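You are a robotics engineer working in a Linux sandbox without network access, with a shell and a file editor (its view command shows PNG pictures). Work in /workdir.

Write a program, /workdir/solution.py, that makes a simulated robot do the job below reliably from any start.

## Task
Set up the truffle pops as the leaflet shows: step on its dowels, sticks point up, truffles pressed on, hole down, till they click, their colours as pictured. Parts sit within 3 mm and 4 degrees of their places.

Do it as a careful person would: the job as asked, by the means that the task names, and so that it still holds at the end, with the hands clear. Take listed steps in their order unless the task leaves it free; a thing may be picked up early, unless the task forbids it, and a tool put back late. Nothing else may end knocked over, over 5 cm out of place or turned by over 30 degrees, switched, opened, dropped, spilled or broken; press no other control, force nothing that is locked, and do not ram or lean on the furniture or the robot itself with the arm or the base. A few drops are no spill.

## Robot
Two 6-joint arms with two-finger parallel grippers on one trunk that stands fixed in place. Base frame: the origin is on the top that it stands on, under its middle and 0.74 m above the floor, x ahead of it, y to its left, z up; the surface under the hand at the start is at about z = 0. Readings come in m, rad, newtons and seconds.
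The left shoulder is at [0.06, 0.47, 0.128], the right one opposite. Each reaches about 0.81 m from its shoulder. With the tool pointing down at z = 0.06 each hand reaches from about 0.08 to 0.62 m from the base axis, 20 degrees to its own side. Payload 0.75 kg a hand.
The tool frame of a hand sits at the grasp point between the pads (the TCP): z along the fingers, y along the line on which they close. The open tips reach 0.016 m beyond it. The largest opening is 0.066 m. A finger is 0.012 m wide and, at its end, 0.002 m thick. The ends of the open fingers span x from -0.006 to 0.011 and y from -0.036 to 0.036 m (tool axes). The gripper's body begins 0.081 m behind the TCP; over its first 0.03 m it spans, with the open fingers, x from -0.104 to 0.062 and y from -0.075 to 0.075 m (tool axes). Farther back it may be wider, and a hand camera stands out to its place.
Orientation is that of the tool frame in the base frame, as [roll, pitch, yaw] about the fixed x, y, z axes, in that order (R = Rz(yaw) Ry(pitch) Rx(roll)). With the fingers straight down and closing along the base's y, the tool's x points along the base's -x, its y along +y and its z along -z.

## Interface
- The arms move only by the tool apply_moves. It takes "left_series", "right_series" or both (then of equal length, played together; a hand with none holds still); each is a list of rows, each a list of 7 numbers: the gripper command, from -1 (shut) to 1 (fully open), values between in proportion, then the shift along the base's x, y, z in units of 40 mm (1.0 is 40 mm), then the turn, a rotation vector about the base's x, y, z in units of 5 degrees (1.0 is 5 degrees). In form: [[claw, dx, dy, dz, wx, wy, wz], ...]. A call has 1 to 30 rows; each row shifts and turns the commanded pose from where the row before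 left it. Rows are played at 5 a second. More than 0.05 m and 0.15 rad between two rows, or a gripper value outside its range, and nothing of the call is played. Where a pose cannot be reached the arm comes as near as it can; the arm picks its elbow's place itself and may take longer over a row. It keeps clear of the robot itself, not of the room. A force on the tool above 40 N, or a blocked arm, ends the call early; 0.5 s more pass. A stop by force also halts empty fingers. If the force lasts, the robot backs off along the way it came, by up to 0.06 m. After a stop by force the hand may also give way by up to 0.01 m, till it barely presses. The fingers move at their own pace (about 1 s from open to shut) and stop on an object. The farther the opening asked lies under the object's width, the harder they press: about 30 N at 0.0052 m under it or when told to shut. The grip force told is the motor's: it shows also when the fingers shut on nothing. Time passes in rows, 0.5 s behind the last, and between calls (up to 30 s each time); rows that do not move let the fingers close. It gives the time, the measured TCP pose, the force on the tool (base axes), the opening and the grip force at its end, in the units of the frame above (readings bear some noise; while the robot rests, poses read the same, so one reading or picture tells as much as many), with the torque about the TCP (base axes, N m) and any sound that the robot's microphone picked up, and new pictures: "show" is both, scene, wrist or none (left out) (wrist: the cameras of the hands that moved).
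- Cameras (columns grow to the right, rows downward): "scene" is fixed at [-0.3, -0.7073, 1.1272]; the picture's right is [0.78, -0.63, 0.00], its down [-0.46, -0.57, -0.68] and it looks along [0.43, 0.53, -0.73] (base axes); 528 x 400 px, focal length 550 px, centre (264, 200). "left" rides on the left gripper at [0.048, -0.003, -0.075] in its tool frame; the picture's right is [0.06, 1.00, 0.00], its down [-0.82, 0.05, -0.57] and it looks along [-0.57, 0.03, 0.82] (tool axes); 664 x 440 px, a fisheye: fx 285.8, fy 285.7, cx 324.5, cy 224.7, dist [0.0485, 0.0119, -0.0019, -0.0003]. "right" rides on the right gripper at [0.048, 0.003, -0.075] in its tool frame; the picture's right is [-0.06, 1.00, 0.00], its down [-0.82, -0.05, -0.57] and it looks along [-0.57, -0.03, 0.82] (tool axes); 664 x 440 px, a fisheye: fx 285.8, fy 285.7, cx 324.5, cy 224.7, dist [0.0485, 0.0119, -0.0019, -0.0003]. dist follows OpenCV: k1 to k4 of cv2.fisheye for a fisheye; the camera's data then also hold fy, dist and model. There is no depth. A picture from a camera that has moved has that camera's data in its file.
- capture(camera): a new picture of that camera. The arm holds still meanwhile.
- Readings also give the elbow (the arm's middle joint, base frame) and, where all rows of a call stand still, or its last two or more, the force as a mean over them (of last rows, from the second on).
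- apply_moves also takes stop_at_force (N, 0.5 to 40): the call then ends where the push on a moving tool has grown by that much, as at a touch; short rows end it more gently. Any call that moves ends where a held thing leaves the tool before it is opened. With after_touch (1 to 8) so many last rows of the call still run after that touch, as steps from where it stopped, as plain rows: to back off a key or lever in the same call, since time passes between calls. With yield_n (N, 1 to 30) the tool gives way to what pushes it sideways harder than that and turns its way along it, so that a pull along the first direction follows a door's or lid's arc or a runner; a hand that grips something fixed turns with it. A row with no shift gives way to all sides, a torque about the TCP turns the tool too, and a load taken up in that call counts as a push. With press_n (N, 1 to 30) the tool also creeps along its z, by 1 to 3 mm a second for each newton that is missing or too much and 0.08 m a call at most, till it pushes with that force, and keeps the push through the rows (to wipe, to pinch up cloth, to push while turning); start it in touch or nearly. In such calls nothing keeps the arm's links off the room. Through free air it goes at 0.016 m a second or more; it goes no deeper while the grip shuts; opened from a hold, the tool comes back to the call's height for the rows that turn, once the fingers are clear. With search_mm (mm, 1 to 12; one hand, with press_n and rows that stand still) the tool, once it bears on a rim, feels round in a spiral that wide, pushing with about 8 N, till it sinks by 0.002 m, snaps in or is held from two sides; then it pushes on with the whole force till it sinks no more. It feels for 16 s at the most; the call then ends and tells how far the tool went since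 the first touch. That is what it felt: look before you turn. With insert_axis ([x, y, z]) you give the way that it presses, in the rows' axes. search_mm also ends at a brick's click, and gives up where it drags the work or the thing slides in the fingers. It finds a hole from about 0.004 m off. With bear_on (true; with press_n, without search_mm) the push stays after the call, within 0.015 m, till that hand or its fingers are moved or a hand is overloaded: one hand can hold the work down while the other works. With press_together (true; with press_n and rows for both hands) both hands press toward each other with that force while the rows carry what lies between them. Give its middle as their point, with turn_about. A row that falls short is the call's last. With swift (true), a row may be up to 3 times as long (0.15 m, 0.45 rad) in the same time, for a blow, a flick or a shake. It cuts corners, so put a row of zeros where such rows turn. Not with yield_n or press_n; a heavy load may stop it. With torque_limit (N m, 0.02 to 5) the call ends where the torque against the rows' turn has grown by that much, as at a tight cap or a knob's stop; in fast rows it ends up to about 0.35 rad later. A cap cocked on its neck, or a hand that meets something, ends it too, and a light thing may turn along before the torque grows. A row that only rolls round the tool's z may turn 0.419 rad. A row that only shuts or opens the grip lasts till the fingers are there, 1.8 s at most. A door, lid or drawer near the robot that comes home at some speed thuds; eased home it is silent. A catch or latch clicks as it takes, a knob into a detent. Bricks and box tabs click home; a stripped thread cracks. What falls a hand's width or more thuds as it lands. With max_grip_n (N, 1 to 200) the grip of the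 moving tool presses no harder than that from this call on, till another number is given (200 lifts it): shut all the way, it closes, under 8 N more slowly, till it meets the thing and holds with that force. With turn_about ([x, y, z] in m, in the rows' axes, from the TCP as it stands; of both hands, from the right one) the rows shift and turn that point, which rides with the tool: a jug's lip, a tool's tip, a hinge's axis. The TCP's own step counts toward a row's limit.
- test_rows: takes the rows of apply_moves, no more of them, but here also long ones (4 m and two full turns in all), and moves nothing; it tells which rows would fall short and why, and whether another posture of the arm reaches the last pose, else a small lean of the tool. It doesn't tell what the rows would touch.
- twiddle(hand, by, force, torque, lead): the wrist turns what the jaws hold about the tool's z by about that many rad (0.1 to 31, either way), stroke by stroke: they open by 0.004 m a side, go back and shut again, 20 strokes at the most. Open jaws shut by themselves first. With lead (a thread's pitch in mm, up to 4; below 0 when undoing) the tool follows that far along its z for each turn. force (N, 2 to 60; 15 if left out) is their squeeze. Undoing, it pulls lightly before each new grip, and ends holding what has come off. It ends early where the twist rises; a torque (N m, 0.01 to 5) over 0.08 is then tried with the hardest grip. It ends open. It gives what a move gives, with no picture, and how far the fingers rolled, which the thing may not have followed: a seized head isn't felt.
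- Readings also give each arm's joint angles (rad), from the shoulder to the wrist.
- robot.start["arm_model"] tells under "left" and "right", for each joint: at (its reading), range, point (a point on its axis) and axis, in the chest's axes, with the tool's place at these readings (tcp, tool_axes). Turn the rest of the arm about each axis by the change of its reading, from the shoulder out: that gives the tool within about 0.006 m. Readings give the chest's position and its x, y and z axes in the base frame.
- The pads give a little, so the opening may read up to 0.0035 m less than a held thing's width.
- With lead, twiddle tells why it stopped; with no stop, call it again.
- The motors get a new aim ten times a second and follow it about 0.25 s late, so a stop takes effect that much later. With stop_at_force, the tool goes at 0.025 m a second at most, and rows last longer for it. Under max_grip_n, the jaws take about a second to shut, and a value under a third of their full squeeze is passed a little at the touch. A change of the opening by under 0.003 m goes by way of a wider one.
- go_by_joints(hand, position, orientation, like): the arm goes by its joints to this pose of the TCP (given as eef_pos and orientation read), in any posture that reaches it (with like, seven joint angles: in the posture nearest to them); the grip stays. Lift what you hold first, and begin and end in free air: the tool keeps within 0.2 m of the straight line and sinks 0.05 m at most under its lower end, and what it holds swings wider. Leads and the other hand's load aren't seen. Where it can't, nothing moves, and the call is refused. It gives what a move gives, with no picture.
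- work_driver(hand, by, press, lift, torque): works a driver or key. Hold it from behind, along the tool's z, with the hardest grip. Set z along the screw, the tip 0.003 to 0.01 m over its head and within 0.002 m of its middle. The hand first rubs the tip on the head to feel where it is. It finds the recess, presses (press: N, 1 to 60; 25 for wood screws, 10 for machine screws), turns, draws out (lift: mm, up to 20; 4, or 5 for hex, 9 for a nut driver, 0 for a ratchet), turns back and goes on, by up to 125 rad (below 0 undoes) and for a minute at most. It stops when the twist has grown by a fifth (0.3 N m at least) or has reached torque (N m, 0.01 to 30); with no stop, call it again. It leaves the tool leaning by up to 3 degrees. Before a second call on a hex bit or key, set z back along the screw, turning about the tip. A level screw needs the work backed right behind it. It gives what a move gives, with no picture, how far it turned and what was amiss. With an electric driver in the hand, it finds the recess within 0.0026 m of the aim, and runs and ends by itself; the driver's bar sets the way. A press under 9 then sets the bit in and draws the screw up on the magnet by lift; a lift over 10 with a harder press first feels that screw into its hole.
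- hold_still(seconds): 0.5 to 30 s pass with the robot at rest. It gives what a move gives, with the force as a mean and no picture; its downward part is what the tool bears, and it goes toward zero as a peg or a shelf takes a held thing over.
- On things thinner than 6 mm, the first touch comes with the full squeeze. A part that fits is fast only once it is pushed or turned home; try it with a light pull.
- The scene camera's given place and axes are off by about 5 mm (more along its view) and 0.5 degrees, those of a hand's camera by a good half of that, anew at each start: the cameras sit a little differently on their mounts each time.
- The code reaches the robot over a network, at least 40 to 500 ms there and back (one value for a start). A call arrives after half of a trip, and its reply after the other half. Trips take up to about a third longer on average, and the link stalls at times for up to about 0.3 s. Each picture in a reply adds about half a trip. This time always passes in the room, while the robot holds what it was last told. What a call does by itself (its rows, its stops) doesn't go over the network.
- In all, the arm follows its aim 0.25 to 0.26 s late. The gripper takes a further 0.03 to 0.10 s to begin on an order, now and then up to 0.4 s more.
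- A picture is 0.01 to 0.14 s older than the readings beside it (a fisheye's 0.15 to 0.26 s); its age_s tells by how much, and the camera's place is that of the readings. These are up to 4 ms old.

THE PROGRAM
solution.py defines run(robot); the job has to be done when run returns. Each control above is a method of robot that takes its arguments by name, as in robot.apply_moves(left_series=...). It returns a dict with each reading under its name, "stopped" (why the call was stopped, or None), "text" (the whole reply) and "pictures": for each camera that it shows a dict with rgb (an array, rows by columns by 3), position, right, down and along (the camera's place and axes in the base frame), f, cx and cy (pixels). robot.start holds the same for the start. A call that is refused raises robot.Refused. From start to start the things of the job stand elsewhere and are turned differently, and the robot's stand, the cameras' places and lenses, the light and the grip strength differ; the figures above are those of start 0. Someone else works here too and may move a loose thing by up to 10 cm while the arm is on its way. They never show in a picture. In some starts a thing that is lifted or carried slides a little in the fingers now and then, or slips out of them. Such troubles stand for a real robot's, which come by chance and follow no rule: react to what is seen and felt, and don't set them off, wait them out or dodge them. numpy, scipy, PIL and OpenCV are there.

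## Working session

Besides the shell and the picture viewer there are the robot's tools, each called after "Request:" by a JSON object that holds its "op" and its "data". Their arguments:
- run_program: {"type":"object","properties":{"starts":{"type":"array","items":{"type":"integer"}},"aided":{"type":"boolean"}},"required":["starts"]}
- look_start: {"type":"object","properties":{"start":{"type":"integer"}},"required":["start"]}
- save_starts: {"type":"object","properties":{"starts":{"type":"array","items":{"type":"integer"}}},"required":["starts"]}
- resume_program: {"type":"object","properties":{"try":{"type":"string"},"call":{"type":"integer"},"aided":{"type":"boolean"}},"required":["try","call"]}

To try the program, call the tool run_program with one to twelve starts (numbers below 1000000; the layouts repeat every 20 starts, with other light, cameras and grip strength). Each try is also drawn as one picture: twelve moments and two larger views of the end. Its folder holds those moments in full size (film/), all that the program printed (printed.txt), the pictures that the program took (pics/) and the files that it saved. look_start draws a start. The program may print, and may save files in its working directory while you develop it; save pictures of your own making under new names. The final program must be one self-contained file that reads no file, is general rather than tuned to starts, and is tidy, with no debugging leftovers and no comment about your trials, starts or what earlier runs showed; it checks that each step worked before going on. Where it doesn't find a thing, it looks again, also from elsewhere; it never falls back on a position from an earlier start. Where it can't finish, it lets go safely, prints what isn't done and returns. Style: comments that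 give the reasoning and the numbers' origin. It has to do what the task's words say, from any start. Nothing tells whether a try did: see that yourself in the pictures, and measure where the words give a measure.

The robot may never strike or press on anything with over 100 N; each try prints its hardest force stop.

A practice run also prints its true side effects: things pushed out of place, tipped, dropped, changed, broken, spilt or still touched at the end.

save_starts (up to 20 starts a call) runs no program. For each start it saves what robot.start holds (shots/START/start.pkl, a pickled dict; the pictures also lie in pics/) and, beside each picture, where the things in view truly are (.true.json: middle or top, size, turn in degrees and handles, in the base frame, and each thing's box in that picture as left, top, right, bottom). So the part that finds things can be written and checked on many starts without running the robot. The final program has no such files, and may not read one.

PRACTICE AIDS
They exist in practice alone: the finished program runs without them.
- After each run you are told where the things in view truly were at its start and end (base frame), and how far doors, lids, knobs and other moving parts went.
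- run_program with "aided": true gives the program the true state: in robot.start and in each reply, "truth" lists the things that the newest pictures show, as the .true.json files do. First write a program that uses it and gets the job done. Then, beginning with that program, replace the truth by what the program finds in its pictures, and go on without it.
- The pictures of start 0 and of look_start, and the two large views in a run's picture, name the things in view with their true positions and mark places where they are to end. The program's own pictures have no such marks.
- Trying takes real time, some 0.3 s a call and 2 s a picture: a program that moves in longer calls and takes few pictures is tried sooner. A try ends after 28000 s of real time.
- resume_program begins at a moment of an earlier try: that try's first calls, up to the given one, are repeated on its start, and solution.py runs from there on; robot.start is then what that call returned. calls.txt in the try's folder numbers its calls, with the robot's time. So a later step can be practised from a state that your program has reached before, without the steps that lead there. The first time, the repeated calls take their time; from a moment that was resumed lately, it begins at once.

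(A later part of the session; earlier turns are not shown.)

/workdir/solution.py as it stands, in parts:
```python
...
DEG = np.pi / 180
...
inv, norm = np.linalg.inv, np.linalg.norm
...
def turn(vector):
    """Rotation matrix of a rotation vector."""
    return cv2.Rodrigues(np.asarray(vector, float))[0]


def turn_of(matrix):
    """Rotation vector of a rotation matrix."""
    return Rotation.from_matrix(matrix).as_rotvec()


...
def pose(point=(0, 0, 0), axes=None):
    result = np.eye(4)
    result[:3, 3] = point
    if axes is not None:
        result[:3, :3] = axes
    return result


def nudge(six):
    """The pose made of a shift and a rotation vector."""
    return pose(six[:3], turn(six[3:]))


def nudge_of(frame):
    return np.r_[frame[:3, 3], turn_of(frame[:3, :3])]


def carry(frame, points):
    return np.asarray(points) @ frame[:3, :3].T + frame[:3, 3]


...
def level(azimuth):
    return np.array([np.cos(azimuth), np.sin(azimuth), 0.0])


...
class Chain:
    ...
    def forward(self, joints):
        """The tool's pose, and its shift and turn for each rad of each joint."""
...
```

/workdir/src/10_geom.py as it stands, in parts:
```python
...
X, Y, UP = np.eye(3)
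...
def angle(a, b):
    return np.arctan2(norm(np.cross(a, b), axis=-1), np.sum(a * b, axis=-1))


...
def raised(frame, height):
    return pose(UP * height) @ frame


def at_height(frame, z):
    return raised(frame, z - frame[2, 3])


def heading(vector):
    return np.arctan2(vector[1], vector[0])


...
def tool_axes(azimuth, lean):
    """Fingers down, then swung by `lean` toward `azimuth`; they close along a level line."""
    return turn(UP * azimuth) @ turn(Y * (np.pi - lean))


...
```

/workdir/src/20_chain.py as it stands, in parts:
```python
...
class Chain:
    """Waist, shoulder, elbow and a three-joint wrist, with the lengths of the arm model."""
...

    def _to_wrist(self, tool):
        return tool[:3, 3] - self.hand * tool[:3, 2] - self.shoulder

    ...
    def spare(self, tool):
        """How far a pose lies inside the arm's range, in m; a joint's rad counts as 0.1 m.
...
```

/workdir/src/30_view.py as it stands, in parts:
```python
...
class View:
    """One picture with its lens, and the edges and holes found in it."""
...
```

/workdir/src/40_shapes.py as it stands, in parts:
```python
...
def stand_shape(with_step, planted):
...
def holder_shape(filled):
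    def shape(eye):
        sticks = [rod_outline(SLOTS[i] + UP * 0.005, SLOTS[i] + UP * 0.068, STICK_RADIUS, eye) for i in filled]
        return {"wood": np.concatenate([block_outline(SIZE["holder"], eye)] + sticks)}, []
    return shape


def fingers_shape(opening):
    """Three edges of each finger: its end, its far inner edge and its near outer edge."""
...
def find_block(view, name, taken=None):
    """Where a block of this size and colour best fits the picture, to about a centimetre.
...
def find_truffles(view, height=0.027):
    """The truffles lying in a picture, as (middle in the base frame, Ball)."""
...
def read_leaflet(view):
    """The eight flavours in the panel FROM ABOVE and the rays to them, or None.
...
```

```bash
cd /workdir && cat > src/50_arm.py <<'E'

# ---------------------------------------------------------------------------
# What is known: the arms' errors and the blocks' poses, in one Kalman filter
# ---------------------------------------------------------------------------

HANDS = ("left", "right")


class Belief:
    """Each picture of a block corrects both the block's pose and the arm that took it.

    The hands lie up to 6 degrees from their readings. That is put down to an offset of each
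    joint, sag under gravity, an offset of the tool, play in the gears and the reading's noise.
    """

    OFFSET, SAG, TOOL, PLAY, NOISE = (slice(6 * i, 6 * i + 6) for i in range(5))
    ARM_SPREAD = np.r_[np.array([1, 1, 1, 2.5, 1.5, 2.5]) * DEG,
                       [1e-6, 0.015, 0.015, 0.015, 0.02, 1e-6],
                       [0.001] * 3, [0.4 * DEG] * 3,
                       np.array([0.1, 0.08, 0.1, 0.4, 0.4, 0.25]) * DEG,
                       [0.0003] * 3, [0.08 * DEG] * 3]
    PAD_X = 0.0029  # the middle of the pads, which is the tool's origin here, from the given TCP

    def __init__(self, chains):
        self.chains = chains
        self.part = {hand: slice(30 * i, 30 * i + 30) for i, hand in enumerate(HANDS)}
        self.part.update({name: slice(60 + 6 * i, 66 + 6 * i) for i, name in enumerate(SIZE)})
        self.spread = np.diag(np.r_[self.ARM_SPREAD, self.ARM_SPREAD, np.ones(18)] ** 2)
        self.errors = {hand: np.zeros(30) for hand in HANDS}
        for errors in self.errors.values():
            errors[self.TOOL][0] = self.PAD_X
        self.blocks = {}

    def _joint_errors(self, hand, joints):
        errors, lever = self.errors[hand], self.chains[hand].forward(joints)[1][2]
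        return errors[self.OFFSET] + errors[self.PLAY] - errors[self.SAG] * lever

    def _tool_error(self, hand):
        return nudge(self.errors[hand][self.TOOL] + self.errors[hand][self.NOISE])

    def tool(self, hand, joints):
        """Where the tool truly is at these joint readings."""
        return self.chains[hand].forward(joints + self._joint_errors(hand, joints))[0] @ self._tool_error(hand)

    def joints(self, hand, tool):
        """The joint readings at which the tool truly has this pose."""
        joints = self.chains[hand].joints(tool @ inv(self._tool_error(hand)))
        return joints - self._joint_errors(hand, joints)

    def moved(self, hand, way):
        """The play is new after some 10 cm of travel, the noise at every reading."""
        keep = np.ones(len(self.spread))
        mine = keep[self.part[hand]]
        mine[self.PLAY], mine[self.NOISE] = np.exp(-(way + 0.002) / 0.1), 0
        self.errors[hand] *= mine
        self.spread *= np.outer(keep, keep)
        self.spread[self.part[hand], self.part[hand]] += np.diag((1 - mine ** 2) * self.ARM_SPREAD ** 2)

    def place(self, name, frame):
        """Begin anew with a block that was found roughly; it lies about level."""
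        part = self.part[name]
        self.blocks[name] = frame
        self.spread[part, :] = self.spread[:, part] = 0
        self.spread[part, part] = np.diag(np.square([0.012, 0.012, 0.001, 0.8 * DEG, 0.8 * DEG, 5 * DEG]))

    def touched(self, name, by):
        """The block may have been shifted by about so much."""
        part = self.part[name]
        self.spread[part, part] += np.diag(np.square(by * np.array([1, 1, 0.1, 1, 1, 8])))

    def fit(self, arm, view, name, shape):
        """Fit a block to the arm's newest picture; nothing is learnt from it yet."""
        block, tool = self.blocks[name], arm.tool
        jacobian = self.chains[arm.hand].forward(arm.joints)[1]
        own_axes = np.kron(np.eye(2), tool[:3, :3])
        lever = np.eye(6)
        lever[:3, 3:] = np.cross(block[:3, 3] - tool[:3, 3], np.eye(3))
        effect = np.zeros((6, len(self.spread)))
        effect[:, self.part[name]] = np.eye(6)
        effect[:, self.part[arm.hand]] = -np.kron(np.eye(2), block[:3, :3].T) @ lever @ np.hstack(
            [jacobian, -jacobian * jacobian[2], own_axes, jacobian, own_axes])
        spread = effect @ self.spread @ effect.T
        guess = inv(view.frame) @ block
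        doubt = np.sqrt(np.diag(spread)[:3].max() + 0.01 * np.diag(spread)[3:].max())
        fit = Fit(view, shape, guess, spread, min(45, 6 + 3 * doubt * view.focal[0] / norm(guess[:3, 3])))
        fit.gain, fit.learnt = self.spread @ effect.T @ inv(spread), spread - fit.spread
        return fit

    def learn(self, fit):
        change = fit.gain @ fit.change
        self.spread -= fit.gain @ fit.learnt @ fit.gain.T
        self.spread = (self.spread + self.spread.T) / 2
        for hand in HANDS:
            self.errors[hand] += change[self.part[hand]]
        for name in self.blocks:
            self.blocks[name] = self.blocks[name] @ nudge(change[self.part[name]])


# ---------------------------------------------------------------------------
# Moving an arm
# ---------------------------------------------------------------------------

WIDEST = 0.066


class Setback(Exception):
    """A step didn't work out; the job lets go safely, looks again and tries anew."""


def between(start, end, share, hand_length=0.2):
    """A pose on the way from one to another. The wrist goes straight, so it stays in reach."""
    axes = turn(share * turn_of(end[:3, :3] @ start[:3, :3].T)) @ start[:3, :3]
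    wrists = [frame[:3, 3] - hand_length * frame[:3, 2] for frame in (start, end)]
    return pose(wrists[0] + share * (wrists[1] - wrists[0]) + hand_length * axes[:, 2], axes)


def path_through(frames, pace):
    """Poses at most `pace` and 0.11 rad apart, from behind the first frame to the last."""
    path = []
    for start, end in zip(frames, frames[1:]):
        change = nudge_of(inv(start) @ end)
        count = int(np.ceil(max(norm(change[:3]) / pace, norm(change[3:]) / 0.11, 1e-9)))
        path += [between(start, end, (i + 1) / count) for i in range(count)]
    return path


class Arm:
    """One arm with its gripper and camera. All its poses are true ones, not readings."""

    # A joint stays put till its command is this far ahead (friction over stiffness), in rad.
    SLACK = np.array([5.0, 9.5, 8.5, 2.5, 2.0, 1.5]) / 1000
    STIFFNESS = np.array([65.0, 135, 160, 100, 115, 60])  # N m per rad

    def __init__(self, robot, hand, belief):
        self.robot, self.hand, self.belief = robot, hand, belief
        self.chain = belief.chains[hand]
        self.grip, self.view = 1.0, None
        self._take(robot.start)
        self.command, self.trust = self.reading, 0
        # The given mount is some millimetres off; find_mount mends that.
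        self.mount = pose(-X * belief.PAD_X) @ inv(self.reading) @ View(robot.start["pictures"][hand]).frame

    def _take(self, reply):
        def read(name):
            return np.array(reply[f"{self.hand}_{name}"], float)
        self.reading = pose(read("eef_pos"), Rotation.from_euler("xyz", read("orientation")).as_matrix())
        self.joints = self.chain.joints(self.reading)
        self.force, self.opening = read("contact_force"), float(read("opening"))

    @property
    def tool(self):
        return self.belief.tool(self.hand, self.joints)

    @property
    def camera(self):
        return self.tool @ self.mount

    def look(self):
        """A picture, with fresh readings since a resting arm still creeps a little."""
        return self._play([[self.grip] + [0.0] * 6], show="wrist") and self.view

    def find_mount(self, view):
        """Fit the camera's place on the hand to the open fingers' outline."""
        doubt = np.diag(np.square([0.004] * 3 + [0.3 * DEG] * 3))
        fit = Fit(view, fingers_shape(self.opening), inv(self.mount), doubt, 35)
        found = fit.support[[1, 2, 4, 5]].min() > 60
        if found:
            self.mount = inv(fit.pose)
        return found

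    def _play(self, rows, show=None, **options):
        """Play rows in calls of 30, up to a stop. Gives the last reply."""
        self.heard = ""
        for first in range(0, len(rows), 30):
            if show and first + 30 >= len(rows):
                options["show"] = show
            reply = self.robot.apply_moves(**{f"{self.hand}_series": rows[first:first + 30]}, **options)
            before = self.reading
            self._take(reply)
            way = nudge_of(inv(before) @ self.reading)
            self.belief.moved(self.hand, norm(way[:3]) + 0.2 * norm(way[3:]))
            self.heard += reply["text"]
            if reply["stopped"]:
                break
        if self.hand in (reply.get("pictures") or {}):
            self.view = View(reply["pictures"][self.hand])
            self.view.frame = self.camera
        return reply

    def _send(self, joint_path, **options):
        """Command a series of joint angles. Gives why the arm stopped early, or None."""
        frames = [self.command] + [self.chain.forward(joints)[0] for joints in joint_path]
        frames = frames[:1] + path_through(frames, 0.045)
        rows = [[self.grip, *((b[:3, 3] - a[:3, 3]) / 0.04).tolist(),
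                 *(turn_of(b[:3, :3] @ a[:3, :3].T) / (5 * DEG)).tolist()] for a, b in zip(frames, frames[1:])]
        stopped = self._play(rows, **options)["stopped"]
        self.command = frames[-1]
        if stopped:  # the robot has then put its command about where the tool is
            self.command, self.trust = self.reading, 0
        return stopped

    def _leading(self, waypoints, pace):
        """Joint commands along a path that lead by the slack, and the joint angles at its end."""
        path = path_through([self.tool, *waypoints], pace)
        joints = np.array([self.joints] + [self.belief.joints(self.hand, frame) for frame in path])
        lead = self.SLACK * np.clip(np.diff(joints, axis=0) * len(path) / 0.001, -1, 1)
        return list(joints[1:] + lead), joints[-1]

    def go(self, *waypoints, pace=0.035, look=False, free=True, **options):
        """Move through poses and come to rest at the last, `pace` m a row.

        The last row takes the lead away, or the arm would creep on. Where a move through `free`
        air ends tells where the robot's command lies, which no reading gives.
        """
        commands, end = self._leading(waypoints, pace)
        stopped = self._send(commands + commands[-1:] + [end], show="wrist" if look else None, **options)
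        if free and not stopped:
            self.trust += 1
            far_off = norm(self.reading[:3, 3] - self.command[:3, 3]) > 0.003
            self.command = between(self.command, self.reading, 0.9 if far_off else max(0.4, 1 / self.trust))
        return stopped

    def push(self, target, newtons, rows=8):
        """Move toward a pose while a downward push builds up, hold it, and ease off.

        A command that simply lay deeper would push more than half as hard sideways, since the
        joints give unevenly. So each joint is sent ahead by its own share of the load.
        """
        end = self.belief.joints(self.hand, target)
        torques = -self.chain.forward(end)[1][2]
        lead = self.SLACK * np.clip((end - self.joints) / 0.001, -1, 1)
        load = end - self.joints + newtons * torques / self.STIFFNESS
        commands = [self.joints + lead + load * min(1, (i + 1) / rows) for i in range(rows + 1)]
        return self._send(commands)

    def ease(self):
        """Take the load off without moving."""
        self._send([self.joints])

    def set_grip(self, opening, newtons=200, look=False):
        self.grip = float(np.clip(2 * opening / WIDEST - 1, -1, 1))
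        self._play([[self.grip] + [0.0] * 6] * 2, show="wrist" if look else None, max_grip_n=newtons)

E
cat > src/60_room.py <<'E'

# ---------------------------------------------------------------------------
# Keeping clear of things
# ---------------------------------------------------------------------------


def hand_boxes(opening):
    """The hand as boxes (lowest and highest corner) in the tool's frame.

    Measured in side views from the other hand: wedge-shaped fingers, their carriages, the rail,
    the small camera, the large housing opposite it, and the wrist.
    """
    depth = np.array([16, 8, 0, -10, -20, -30, -40, -57]) / 1000
    width = np.array([7.5, 10.5, 14, 18, 22, 26, 31]) / 1000
    thickness = np.array([5, 8.5, 13, 17.5, 21.5, 25, 28]) / 1000
    boxes = []
    for side in (-1, 1):
        for near, far, x, y in [*zip(depth, depth[1:], width, thickness), (-0.057, -0.081, 0.022, 0.030)]:
            across = sorted([side * opening / 2, side * (opening / 2 + y)])
            boxes.append([[-x, across[0], far], [x, across[1], near]])
    boxes += [[[-0.038, -0.077, -0.115], [0.028, 0.077, -0.081]],
              [[0.028, -0.012, -0.096], [0.064, 0.012, -0.070]],
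              [[-0.115, -0.026, -0.160], [-0.038, 0.026, -0.103]],
              [[-0.040, -0.040, -0.230], [0.040, 0.040, -0.115]]]
    return np.array(boxes)


def beads(points, radius):
    """Obstacles are balls: rows of x, y, z and radius."""
    points = np.reshape(points, (-1, 3))
    return np.c_[points, np.full(len(points), radius)]


def block_beads(frame, size):
    steps = [np.linspace(-s / 2, s / 2, int(s / 0.011) + 2) for s in size[:2]]
    return beads(carry(frame, [[x, y, 0] for x in steps[0] for y in steps[1]]), 0.001)


def stick_beads(foot, way):
    return beads(foot + np.outer(np.linspace(0.002, STICK_LENGTH - 0.002, 13), way), STICK_RADIUS)


def clearance(tool, boxes, obstacles, floor=BOARD_Z):
    """The least gap between boxes that ride on the tool and the obstacles, up to 3 cm."""
    local = carry(inv(tool), obstacles[:, :3])
    near = np.all((local > boxes[:, 0].min(axis=0) - 0.045) & (local < boxes[:, 1].max(axis=0) + 0.045), axis=1)
    outside = np.maximum(boxes[:, 0] - local[near, None], local[near, None] - boxes[:, 1])
    gaps = norm(np.maximum(outside, 0), axis=2) + np.minimum(outside.max(axis=2), 0) - obstacles[near, 3:]
    body = boxes[boxes[:, 1, 2] < -0.025] * tool[2, :3]  # the fingertips may come near the floor
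    return min(gaps.min(initial=0.03), tool[2, 3] + body.min(axis=1).sum(axis=1).min() - floor)

E
cat > build.py <<'E'
import glob,sys
src=''.join(open(f).read() for f in sorted(glob.glob('/workdir/src/*.py'))).rstrip()+'\n'
if 'final' not in sys.argv:
    src+='\n\n'+open('/workdir/dev.py').read()
    for a in sys.argv[1:]: src+='\n'+(open(a).read() if a.endswith('.py') else a)+'\n'
open('/workdir/solution.py','w').write(src)
compile(src,'solution.py','exec')
E
```

```text
(no output)
```

```bash
cd /workdir && cat > src/70_bench.py <<'E'

# ---------------------------------------------------------------------------
# The bench: what lies where, looking for it, and getting about
# ---------------------------------------------------------------------------


class Truffle:
    def __init__(self, middle, flavour):
        self.middle, self.flavour = middle, flavour
        self.hole = -UP  # the way its hole faces, till it has been seen


class Bench:
    def __init__(self, robot):
        self.robot = robot
        chest = robot.start["chest position"]
        self.belief = Belief({hand: Chain(robot.start["arm_model"][hand], chest) for hand in HANDS})
        self.arms = [Arm(robot, hand, self.belief) for hand in HANDS]
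        self.blocks = self.belief.blocks
        self.step_on = False
        self.filled = set(range(len(SLOTS)))  # slots of the holder that have a stick
        self.planted, self.topped = set(), set()  # places that have a stick, and a truffle
        self.truffles = []  # those that lie loose
        self.flavours, self.leaflet_x = None, 0.57
        self.loads = {}  # for a hand that holds something: its name and boxes round it

    def other(self, arm):
        return self.arms[arm is self.arms[0]]

    def hole(self, place):
        return carry(self.blocks["stand"], PLACES[place])

    def tip(self, place):
        return carry(self.blocks["stand"], PLACES[place] + UP * (STICK_LENGTH - HOLE_DEPTH))

    def slot_foot(self, slot):
        return carry(self.blocks["holder"], SLOTS[slot] - UP * 0.021)

    def shape(self, name):
        return {"stand": stand_shape(self.step_on, self.planted), "step": step_shape,
                "holder": holder_shape(self.filled)}[name]

    # -- getting about ------------------------------------------------------

    def obstacles(self, arm=None, but=()):
        """All that a hand must miss, leaving out what it is about to touch."""
        found = {name: block_beads(frame, SIZE[name]) for name, frame in self.blocks.items()}
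        if self.step_on:
            found["step"] = block_beads(self.blocks["stand"] @ STEP_SEAT, SIZE["step"])
        for slot in self.filled if "holder" in self.blocks else ():
            found["slot", slot] = stick_beads(self.slot_foot(slot), UP)
        for place in self.planted:
            found["stick", place] = stick_beads(self.tip(place), -UP)
        for place in self.topped:
            found["pop", place] = beads(self.tip(place), TRUFFLE_RADIUS + 0.001)
        for truffle in self.truffles:
            found[truffle] = beads(truffle.middle, TRUFFLE_RADIUS + 0.002)
        heights = np.arange(0, 0.32, 0.02)
        found["leaflet"] = beads([[self.leaflet_x + 0.01 + 0.25 * z, y, z]  # it leans back
                                  for z in heights for y in np.arange(-0.3, 0.4, 0.02)], 0.01)
        found["trunk"] = beads(np.outer(heights, UP), 0.05)
        if arm is not None:
            other = self.other(arm)
            boxes = hand_boxes(other.opening)
            inside = boxes[:, :1] + (boxes[:, 1:] - boxes[:, :1]) * list(itertools.product((0, 0.5, 1), repeat=3))
            found["hand"] = beads(carry(other.tool, inside), 0.015)
        return np.concatenate([balls for key, balls in found.items() if key not in but])

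    def boxes(self, arm, opening=None):
        boxes = hand_boxes(arm.opening if opening is None else opening)
        return np.concatenate([boxes, self.loads[arm.hand]]) if arm.hand in self.loads else boxes

    @staticmethod
    def lifted(arm, frame, z):
        """The pose raised to at least z, and drawn toward the shoulder if that is out of reach."""
        frame = at_height(frame, max(z, frame[2, 3]))
        wrist = arm.chain.to_wrist(frame)
        room = np.sqrt((arm.chain.upper + arm.chain.fore - 0.006) ** 2 - wrist[2] ** 2)
        return pose(level(heading(wrist)) * min(0, room - norm(wrist[:2]))) @ frame

    def travel(self, arm, target, look=False):
        """Rise, cross and come down, at the least height that clears everything by 2 cm."""
        start, obstacles, boxes = arm.tool, self.obstacles(arm), self.boxes(arm)
        routes = []
        for z in np.arange(min(start[2, 3], target[2, 3], 0.26), 0.29, 0.02):
            first, last = (arm.chain.joints(self.lifted(arm, frame, z)) for frame in (start, target))
            count = int(np.abs((last - first) / [0.06, 0.06, 0.08, 0.1, 0.1, 0.1]).max()) + 2
            crossing = [arm.chain.forward(joints)[0] for joints in np.linspace(first, last, count)]
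            gap = min(clearance(frame, boxes, obstacles) for frame in crossing)
            routes.append((gap - 0.02 * z, z, crossing))
            if gap > 0.02:
                break
        _, z, crossing = max(routes, key=lambda route: route[0])
        rise, fall = ([self.lifted(arm, frame, h) for h in np.arange(frame[2, 3], z, 0.03)] for frame in (start, target))
        if arm.go(*rise[1:], *crossing[::3], crossing[-1], *fall[:0:-1], target, look=look):
            raise Setback(f"the {arm.hand} arm was stopped on its way")

    def approaches(self, arm, point, opening, obstacles, rise, leans, depth=0.0, azimuths=None):
        """Tool poses that have `point` at `depth` along the fingers, with their merit, best first.

        Merit is the gap to the obstacles, up to 12 mm, less a little for leaning and for
        turning the wrist. The pose must be in reach from `rise` higher, too.
        """
        ahead = heading(point - arm.chain.shoulder)
        boxes, found = hand_boxes(opening), []
        obstacles = obstacles[norm(obstacles[:, :2] - point[:2], axis=1) < 0.24]
        for lean in leans:
            for azimuth in ahead + np.arange(-150, 151, 15) * DEG if azimuths is None else azimuths:
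                tool = pose(point, tool_axes(azimuth, lean * DEG)) @ pose(-UP * depth)
                if min(arm.chain.spare(tool), arm.chain.spare(raised(tool, rise))) > 0:
                    gap = min(clearance(raised(tool, h), boxes, obstacles) for h in (0, 0.015, 0.035))
                    twist = angle(level(azimuth), level(ahead))
                    found.append((min(gap, 0.012) - 0.002 * twist - 0.0001 * abs(lean), tool))
        return sorted(found, key=lambda item: -item[0])

    def park(self, arm):
        side = np.sign(arm.chain.shoulder[1])
        rest = pose([0.30, side * 0.42, 0.23], tool_axes(-side * 12 * DEG, 10 * DEG))
        if norm(rest[:3, 3] - arm.tool[:3, 3]) > 0.02:
            self.travel(arm, rest)

    # -- looking --------------------------------------------------------------

    def viewpoint(self, arm, point, height, lean=0, swing=0):
        """A pose whose camera, `height` above `point`, sees it just above the fingertips."""
        azimuth = heading(point - arm.chain.shoulder) + np.sign(arm.chain.shoulder[1]) * swing * DEG
        for more in np.arange(0, 60, 4):
            axes = tool_axes(azimuth, (lean + more) * DEG)
            sight = axes @ [-np.sin(12 * DEG), 0, np.cos(12 * DEG)]
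            tool = pose(point + sight * height / sight[2] - axes @ arm.mount[:3, 3], axes)
            if arm.chain.spare(tool) > 0.005:
                return tool
        raise Setback(f"the {arm.hand} hand can't look at {point.round(2)}")

    def sight(self, arm, name, least=150):
        """Learn from the arm's newest picture where a block is. False if it isn't there."""
        fit = self.belief.fit(arm, arm.view, name, self.shape(name))
        good = fit.edge_count >= least and fit.surprise < 7
        if good:
            self.belief.learn(fit)
            arm.view.frame = arm.camera
        return good

    def rough(self, view, name):
        frame = find_block(view, name, self.blocks.get("stand") if name == "step" else None)
        if frame is not None:
            self.belief.place(name, frame)
        return frame is not None

    def recognise(self, arm, name):
        """Find a block afresh in the arm's newest picture. The holes tell the stand's front."""
        before = self.blocks.get(name)
        if not self.rough(arm.view, name):
            return False
        ways = [self.blocks[name], self.blocks[name] @ pose(axes=turn(UP * np.pi))]
        if before is not None:
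            ways.sort(key=lambda frame: -frame[:3, 0] @ before[:3, 0])
        holes = []
        for self.blocks[name] in ways[:2 if name == "stand" else 1]:
            holes.append(self.belief.fit(arm, arm.view, name, self.shape(name)).hole_count)
        self.blocks[name] = ways[int(np.argmax(holes))]
        return (max(holes) >= 2 or name == "holder" or self.step_on) and self.sight(arm, name, least=250)

    def nearest_arm(self, point):
        return min(self.arms, key=lambda arm: norm(point - arm.chain.shoulder))

    def sweep(self, arms):
        """Look down on the whole bench, strip by strip; yields the arm after each picture."""
        for arm in arms:
            self.park(self.other(arm))
            side = np.sign(arm.chain.shoulder[1])
            for x, y in ((0.16, 0.1), (0.29, 0.1), (0.42, 0.14), (0.44, 0.38), (0.33, 0.38), (0.21, 0.32)):
                azimuth = -side * (0 if x > 0.25 or y < 0.2 else 20) * DEG
                self.travel(arm, pose([x, side * y, 0.22], tool_axes(azimuth, 2 * DEG)), look=True)
                yield arm

    def locate(self, name):
        """Find a block: where it was last, where the scene camera shows it, then everywhere."""
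        for source in ("memory", "scene"):
            if source == "scene":
                for arm in self.arms:
                    self.park(arm)
                self.rough(View(self.robot.capture(camera="scene")["pictures"]["scene"]), name)
            if name in self.blocks and self.look_at(name):
                return
        for arm in self.sweep(self.arms):
            if self.rough(arm.view, name) and self.look_at(name, arm):
                return
        raise Setback(f"the {name} isn't to be seen")

    def look_at(self, name, arm=None):
        middle = self.blocks[name][:3, 3]
        arm = arm or self.nearest_arm(middle)
        self.park(self.other(arm))
        self.travel(arm, self.viewpoint(arm, middle, 0.26, swing=30), look=True)
        return self.recognise(arm, name)

    def note_truffles(self, view):
        """Bring the list of loose truffles up to date with a picture."""
        for middle, ball in find_truffles(view):
            on_block = any(np.all(np.abs(carry(inv(frame), middle)[:2]) < SIZE[name][:2] / 2 + 0.005)
                           for name, frame in self.blocks.items())
            if on_block or middle[0] > self.leaflet_x - 0.01 or angle(middle - view.frame[:3, 3], -UP) > 50 * DEG:
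                continue
            known = [t for t in self.truffles if t.flavour == ball.flavour and norm((t.middle - middle)[:2]) < 0.028]
            if known:
                known[0].middle = middle
            else:
                self.truffles.append(Truffle(middle, ball.flavour))

    def survey(self):
        """Find the blocks, learn both arms' errors on the stand, and read the leaflet."""
        for arm in self.arms:
            mounted = arm.find_mount(View(self.robot.start["pictures"][arm.hand]))
            self.park(arm)
            if not arm.find_mount(arm.look()) and not mounted:
                raise Setback(f"the {arm.hand} camera doesn't show its fingers")
        scene = View(self.robot.capture(camera="scene")["pictures"]["scene"])
        for name in SIZE:
            self.rough(scene, name)
        for name in ("holder", "stand", "step"):
            self.locate(name)
        for arm in self.arms:
            self.park(self.other(arm))
            for height, lean, swing in ((0.2, 0, 70), (0.15, 25, 30), (0.17, 10, -35)):
                self.travel(arm, self.viewpoint(arm, self.blocks["stand"][:3, 3], height, lean, swing), look=True)
                self.sight(arm, "stand") or self.recognise(arm, "stand")
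                self.note_truffles(arm.view)
        for arm in self.sweep(self.arms[::-1]):
            self.note_truffles(arm.view)
            self.note_leaflet(arm.view)
            if self.flavours and len(self.truffles) >= len(PLACES):
                break

    def note_leaflet(self, view):
        reading = read_leaflet(view)
        if reading:
            self.flavours = reading[0]
            print("leaflet", view.frame[:3, 3], reading[1].mean(0), angle(reading[1][0], reading[1][3]))

E
sed -i 's/_to_wrist/to_wrist/' src/20_chain.py
cat > dev.py <<'E'
# ---- dev hooks ----
import pickle, time, os, sys, traceback
cv2.setNumThreads(1)
np.set_printoptions(suppress=True, linewidth=200, precision=3)
mm = lambda v: (np.asarray(v) * 1000).round(1)
class DevRobot:
    def __init__(s, robot):
        s.r = robot; s.start = robot.start; s.Refused = robot.Refused; s.n = 0; s.t = 0; s.truth = {}; s.last = robot.start; s.pics = []
    def __getattr__(s, name):
        def f(**kw):
            r = getattr(s.r, name)(**kw); s.n += 1; s.t = r.get('t', s.t); s.last = r
            if 'truth' in r: s.truth = r['truth']
            for c, p in (r.get('pictures') or {}).items():
                p['id'] = f'{s.n:04d}_{c}'; os.makedirs('im', exist_ok=True)
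                cv2.imwrite(f'im/{p["id"]}.jpg', np.asarray(p['rgb'])[..., ::-1], [cv2.IMWRITE_JPEG_QUALITY, 97, cv2.IMWRITE_JPEG_SAMPLING_FACTOR, cv2.IMWRITE_JPEG_SAMPLING_FACTOR_444])
            x = [l for l in r['text'].split('\n') if not l.startswith(('left_', 'right_', 'chest', 't:', 'taken', 'left joints', 'right joints', 'truth'))]
            if x: say('   >>', ' | '.join(x)[:260])
            return r
        return f
DR = None
LOGF = None
def say(*a):
    global LOGF
    if LOGF is None: LOGF = open('log.txt', 'w')
    print(f'[{DR.n} {DR.t:.0f}]', *a, file=LOGF, flush=True)
def tr(name, near):
    c = [t for t in DR.truth if name in t['name']]
    if not c: return None
    t = min(c, key=lambda t: norm(t['centre'] - near))
    return f"TRUE d{mm(t['centre'] - near)} z{t['centre'][2]} yaw{t['yaw']} tilt{t['tilt']}" if norm(t['centre'] - near) < .03 else None
def note(tag, view, **kw):
    with open('notes.pkl', 'ab') as f: pickle.dump(dict(tag=tag, id=view.id, frame=view.frame, **kw), f)
_vi = View.__init__
def _v(s, p): _vi(s, p); s.id = p.get('id')
View.__init__ = _v
_bf = Belief.fit
def _f(s, arm, view, name, shape):
    F = _bf(s, arm, view, name, shape)
    say(f'      fit {arm.hand[0]} {name} e{F.edge_count} h{F.hole_count} s{F.surprise:.1f}', mm(F.change[:3]), (F.change[3:] / DEG).round(1))
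    return F
Belief.fit = _f
class P_(pickle.Pickler):
    def persistent_id(s, o):
        if isinstance(o, DevRobot): return 'robot'
        if isinstance(o, View): return 'none'
        if isinstance(o, type) and globals().get(o.__name__) is o and o.__module__ == Arm.__module__: return 'c' + o.__name__
class U_(pickle.Unpickler):
    def persistent_load(s, i): return DR if i == 'robot' else None if i == 'none' else globals()[i[1:]]
def ckpt(job):
    os.makedirs('ck', exist_ok=True)
    with open(f'ck/{DR.n}.pkl', 'wb') as f: P_(f).dump((job, DR.n))
def begin(robot, cls, resume=None):
    global DR
    DR = DevRobot(robot)
    if resume:
        job, DR.n = U_(open('/workdir/runs/' + resume, 'rb')).load(); return job
    return cls(DR)
E
cat > x1.py <<'E'
def settle(b,arm,name,target,tol=.0007,n=4):
    for i in range(n):
        arm.go(target(),pace=.015,look=True);b.sight(arm,name)
        e=target()[:3,3]-arm.tool[:3,3];say('settle',mm(e),(turn_of(target()[:3,:3]@arm.tool[:3,:3].T)/DEG).round(1))
        if norm(e[:2])<tol:break
def run(robot):
    b=begin(robot,Bench);b.survey()
    say('cpu',time.process_time())
    for n in('stand','step'):say(n,tr(n,b.blocks[n][:3,3]),heading(b.blocks[n][:,0])/DEG,b.blocks[n][:3,2])
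    say(tr('stick',b.slot_foot(0)+UP*.05))
    for t in b.truffles:say(t.flavour,mm(t.middle),tr('truffle',t.middle))
    ckpt(b)
    arm=b.arms[0];obs=b.arms[1];b.park(obs)
    S=b.blocks['step'];az=heading(S[:,0])
    g=b.approaches(arm,carry(S,-UP*.008),.066,b.obstacles(but=['step']),.06,[10,15,20],azimuths=[az,az+np.pi])[0][1]
    G=inv(pose(S[:3,3],turn(UP*az)))@g
    b.travel(arm,raised(g,.05),look=True);b.sight(arm,'step')
    settle(b,arm,'step',lambda:b.blocks['step']@G,.001)
    arm.set_grip(0);say('opening',arm.opening,tr('step',carry(b.blocks['step'],-UP*.015)))
    H=inv(arm.tool)@b.blocks.pop('step')
    def inhand():
        nonlocal H
        F=Fit(arm.view,step_shape,inv(arm.mount)@H,np.diag(np.square([.002]*3+[2*DEG]*3)),15);H=arm.mount@F.pose
        say('inhand',F.edge_count,F.hole_count,mm(F.change[:3]),(F.change[3:]/DEG).round(1),tr('step',carry(arm.tool@H,-UP*.015)),arm.force)
    arm.go(raised(arm.tool,.05),pace=.015,look=True);inhand()
    seats=[STEP_SEAT@pose(axes=turn(UP*a)) for a in(0,np.pi)]
    seat=max(seats,key=lambda s:arm.chain.spare(b.blocks['stand']@s@inv(H)))
    tg=lambda h:b.blocks['stand']@raised(seat,h)@inv(H)
    b.travel(arm,tg(.05),look=True);b.sight(arm,'stand');inhand()
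    settle(b,arm,'stand',lambda:tg(.019));inhand();ckpt(b)
    rel=lambda:(lambda n:(mm(n[:3]),(n[3:]/DEG).round(1)))(nudge_of(inv(b.blocks['stand']@seat)@arm.tool@H))
    arm.go(tg(0),pace=.003,look=True,free=False);b.sight(arm,'stand');inhand();say('rel',*rel())
    for F in(4,8,14):
        arm.push(tg(0),F);say('push',F,arm.force,*rel())
    arm.ease();arm.look();b.sight(arm,'stand');inhand();say('rel',*rel())
    arm.set_grip(.066);b.step_on=True;b.belief.touched('stand',.001);arm.go(raised(arm.tool,.07),look=True);b.sight(arm,'stand')
    say(tr('step',carry(b.blocks['stand']@seat,-UP*.015)))
    c=b.blocks['stand'][:3,3];a=heading(c-obs.chain.shoulder)
    b.travel(obs,pose(c-level(a)*.2+UP*.09,tool_axes(a,38*DEG)),look=True);b.sight(obs,'stand')
    for slot,place,lean in((0,3,10),(1,2,25),(2,5,0)):
        ckpt(b)
        arm.set_grip(.024)
        g=b.approaches(arm,b.slot_foot(slot)+UP*.078,.024,b.obstacles(but=[('slot',slot)]),.1,[lean],depth=.005)[0][1];G=inv(pose(b.slot_foot(slot)))@g
        tg=lambda:pose(b.slot_foot(slot))@G
        b.travel(arm,raised(g,.06),look=True);b.sight(arm,'holder')
        settle(b,arm,'holder',tg);note('pregrasp',arm.view,foot=b.slot_foot(slot))
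        arm.set_grip(0,look=True);say('opening',arm.opening,tr('stick',b.slot_foot(slot)+UP*.05));b.filled.discard(slot)
        H=inv(arm.tool)@pose(b.slot_foot(slot));H[1,3]=0
        arm.go(raised(arm.tool,.03),pace=.006,free=False);say(arm.force);arm.go(raised(arm.tool,.085),look=True);say('lifted',tr('stick',carry(arm.tool@H,UP*.05)))
        b.loads['left']=np.array([[p-.006,p+.006] for p in carry(H,np.outer(np.linspace(0,.1,9),UP))])
        R=b.approaches(arm,b.hole(place)+UP*.058,.02,b.obstacles(arm),.05,[lean],depth=.005)[0][1][:3,:3]
        tg=lambda h:pose(b.hole(place)+UP*h,R)@pose(-H[:3,3])
        b.travel(arm,tg(.03),look=True);b.sight(arm,'stand')
        settle(b,arm,'stand',lambda:tg(.008));obs.look();b.sight(obs,'stand')
        for a in b.arms:note('stick',a.view,T=arm.tool@H)
        say('hover',tr('stick',carry(arm.tool@H,UP*.05)));ckpt(b)
        for h in(-.004,-.012,-.018):
            arm.go(tg(h),pace=.003,free=False,look=True);say('down',h,mm((arm.tool@H)[:3,3]-b.hole(place)),arm.force,tr('stick',b.hole(place)+UP*.03))
        for F in(3,7,12):
            arm.push(tg(-.02),F);say('push',F,mm((arm.tool@H)[:3,3]-b.hole(place)),arm.force,tr('stick',b.hole(place)+UP*.03))
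        arm.ease();arm.set_grip(.02);b.planted.add(place);b.loads={};arm.go(raised(arm.tool,.06),pace=.015,look=True);b.sight(arm,'stand');say('done',tr('stick',b.hole(place)+UP*.03))
    ckpt(b)
E
python3 build.py x1.py
```

```text
(no output)
```

Request:
{"op": "run_program", "data": {"starts": [2], "aided": true}}

```text
start 2: the program ran to its end; ended at 277 s after 111 calls; force stops 0; side effects: none; picture: runs/006_start2/film.png
truly, at the start (base frame, m): pop stand middle [0.165, 0.086, 0.034], turned 101.0 degrees; upper step middle [0.384, 0.057, 0.029], turned -90.0 degrees; pop stick middle [0.304, 0.36, 0.07], turned -90.0 degrees; pop stick middle [0.304, 0.318, 0.07], turned -90.0 degrees; pop stick middle [0.304, 0.276, 0.07], turned -90.0 degrees; pop stick middle [0.304, 0.234, 0.07], turned -90.0 degrees; pop stick middle [0.354, 0.36, 0.07], turned -90.0 degrees; pop stick middle [0.354, 0.318, 0.07], turned -90.0 degrees; pop stick middle [0.354, 0.276, 0.07], turned -90.0 degrees; pop stick middle [0.354, 0.234, 0.07], turned -90.0 degrees; raspberry truffle middle [0.318, 0.13, 0.029], turned -83.0 degrees; cocoa truffle middle [0.471, -0.195, 0.029], turned -165.0 degrees; almond truffle middle [0.196, -0.219, 0.029], turned 51.0 degrees; raspberry truffle middle [0.297, -0.312, 0.033], turned -71.0 degrees; almond truffle middle [0.455, -0.288, 0.029], turned 159.0 degrees; raspberry truffle middle [0.201, -0.434, 0.015], turned 172.0 degrees
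truly, at the end (base frame, m): pop stand middle [0.164, 0.086, 0.034], turned 100.0 degrees; upper step middle [0.134, 0.081, 0.054], turned -80.0 degrees; pop stick middle [0.303, 0.36, 0.07], turned -89.0 degrees; pop stick middle [0.303, 0.318, 0.07], turned -89.0 degrees; pop stick middle [0.304, 0.276, 0.07], turned -89.0 degrees; pop stick middle [0.304, 0.234, 0.07], turned -89.0 degrees; pop stick middle [0.353, 0.361, 0.07], turned -89.0 degrees; pop stick middle [0.194, 0.066, 0.074], turned -87.0 degrees; pop stick middle [0.126, 0.108, 0.101], turned 85.0 degrees; pop stick middle [0.115, 0.161, 0.1], turned -89.0 degrees; raspberry truffle middle [0.318, 0.13, 0.029], turned -83.0 degrees; cocoa truffle middle [0.471, -0.195, 0.029], turned -165.0 degrees; raspberry truffle middle [0.297, -0.312, 0.033], turned -71.0 degrees; almond truffle middle [0.455, -0.288, 0.029], turned 159.0 degrees; raspberry truffle middle [0.201, -0.434, 0.015], turned 172.0 degrees; cocoa truffle middle [0.359, -0.303, 0.033], turned -177.0 degrees
leaflet [ 0.106 -0.091  0.307] [ 0.863  0.002 -0.503] 0.13176321230421972
leaflet [ 0.236 -0.1    0.3  ] [ 0.776  0.019 -0.626] 0.17442660638941465
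leaflet [ 0.369 -0.135  0.299] [ 0.561  0.139 -0.811] 0.22894546285567138
```

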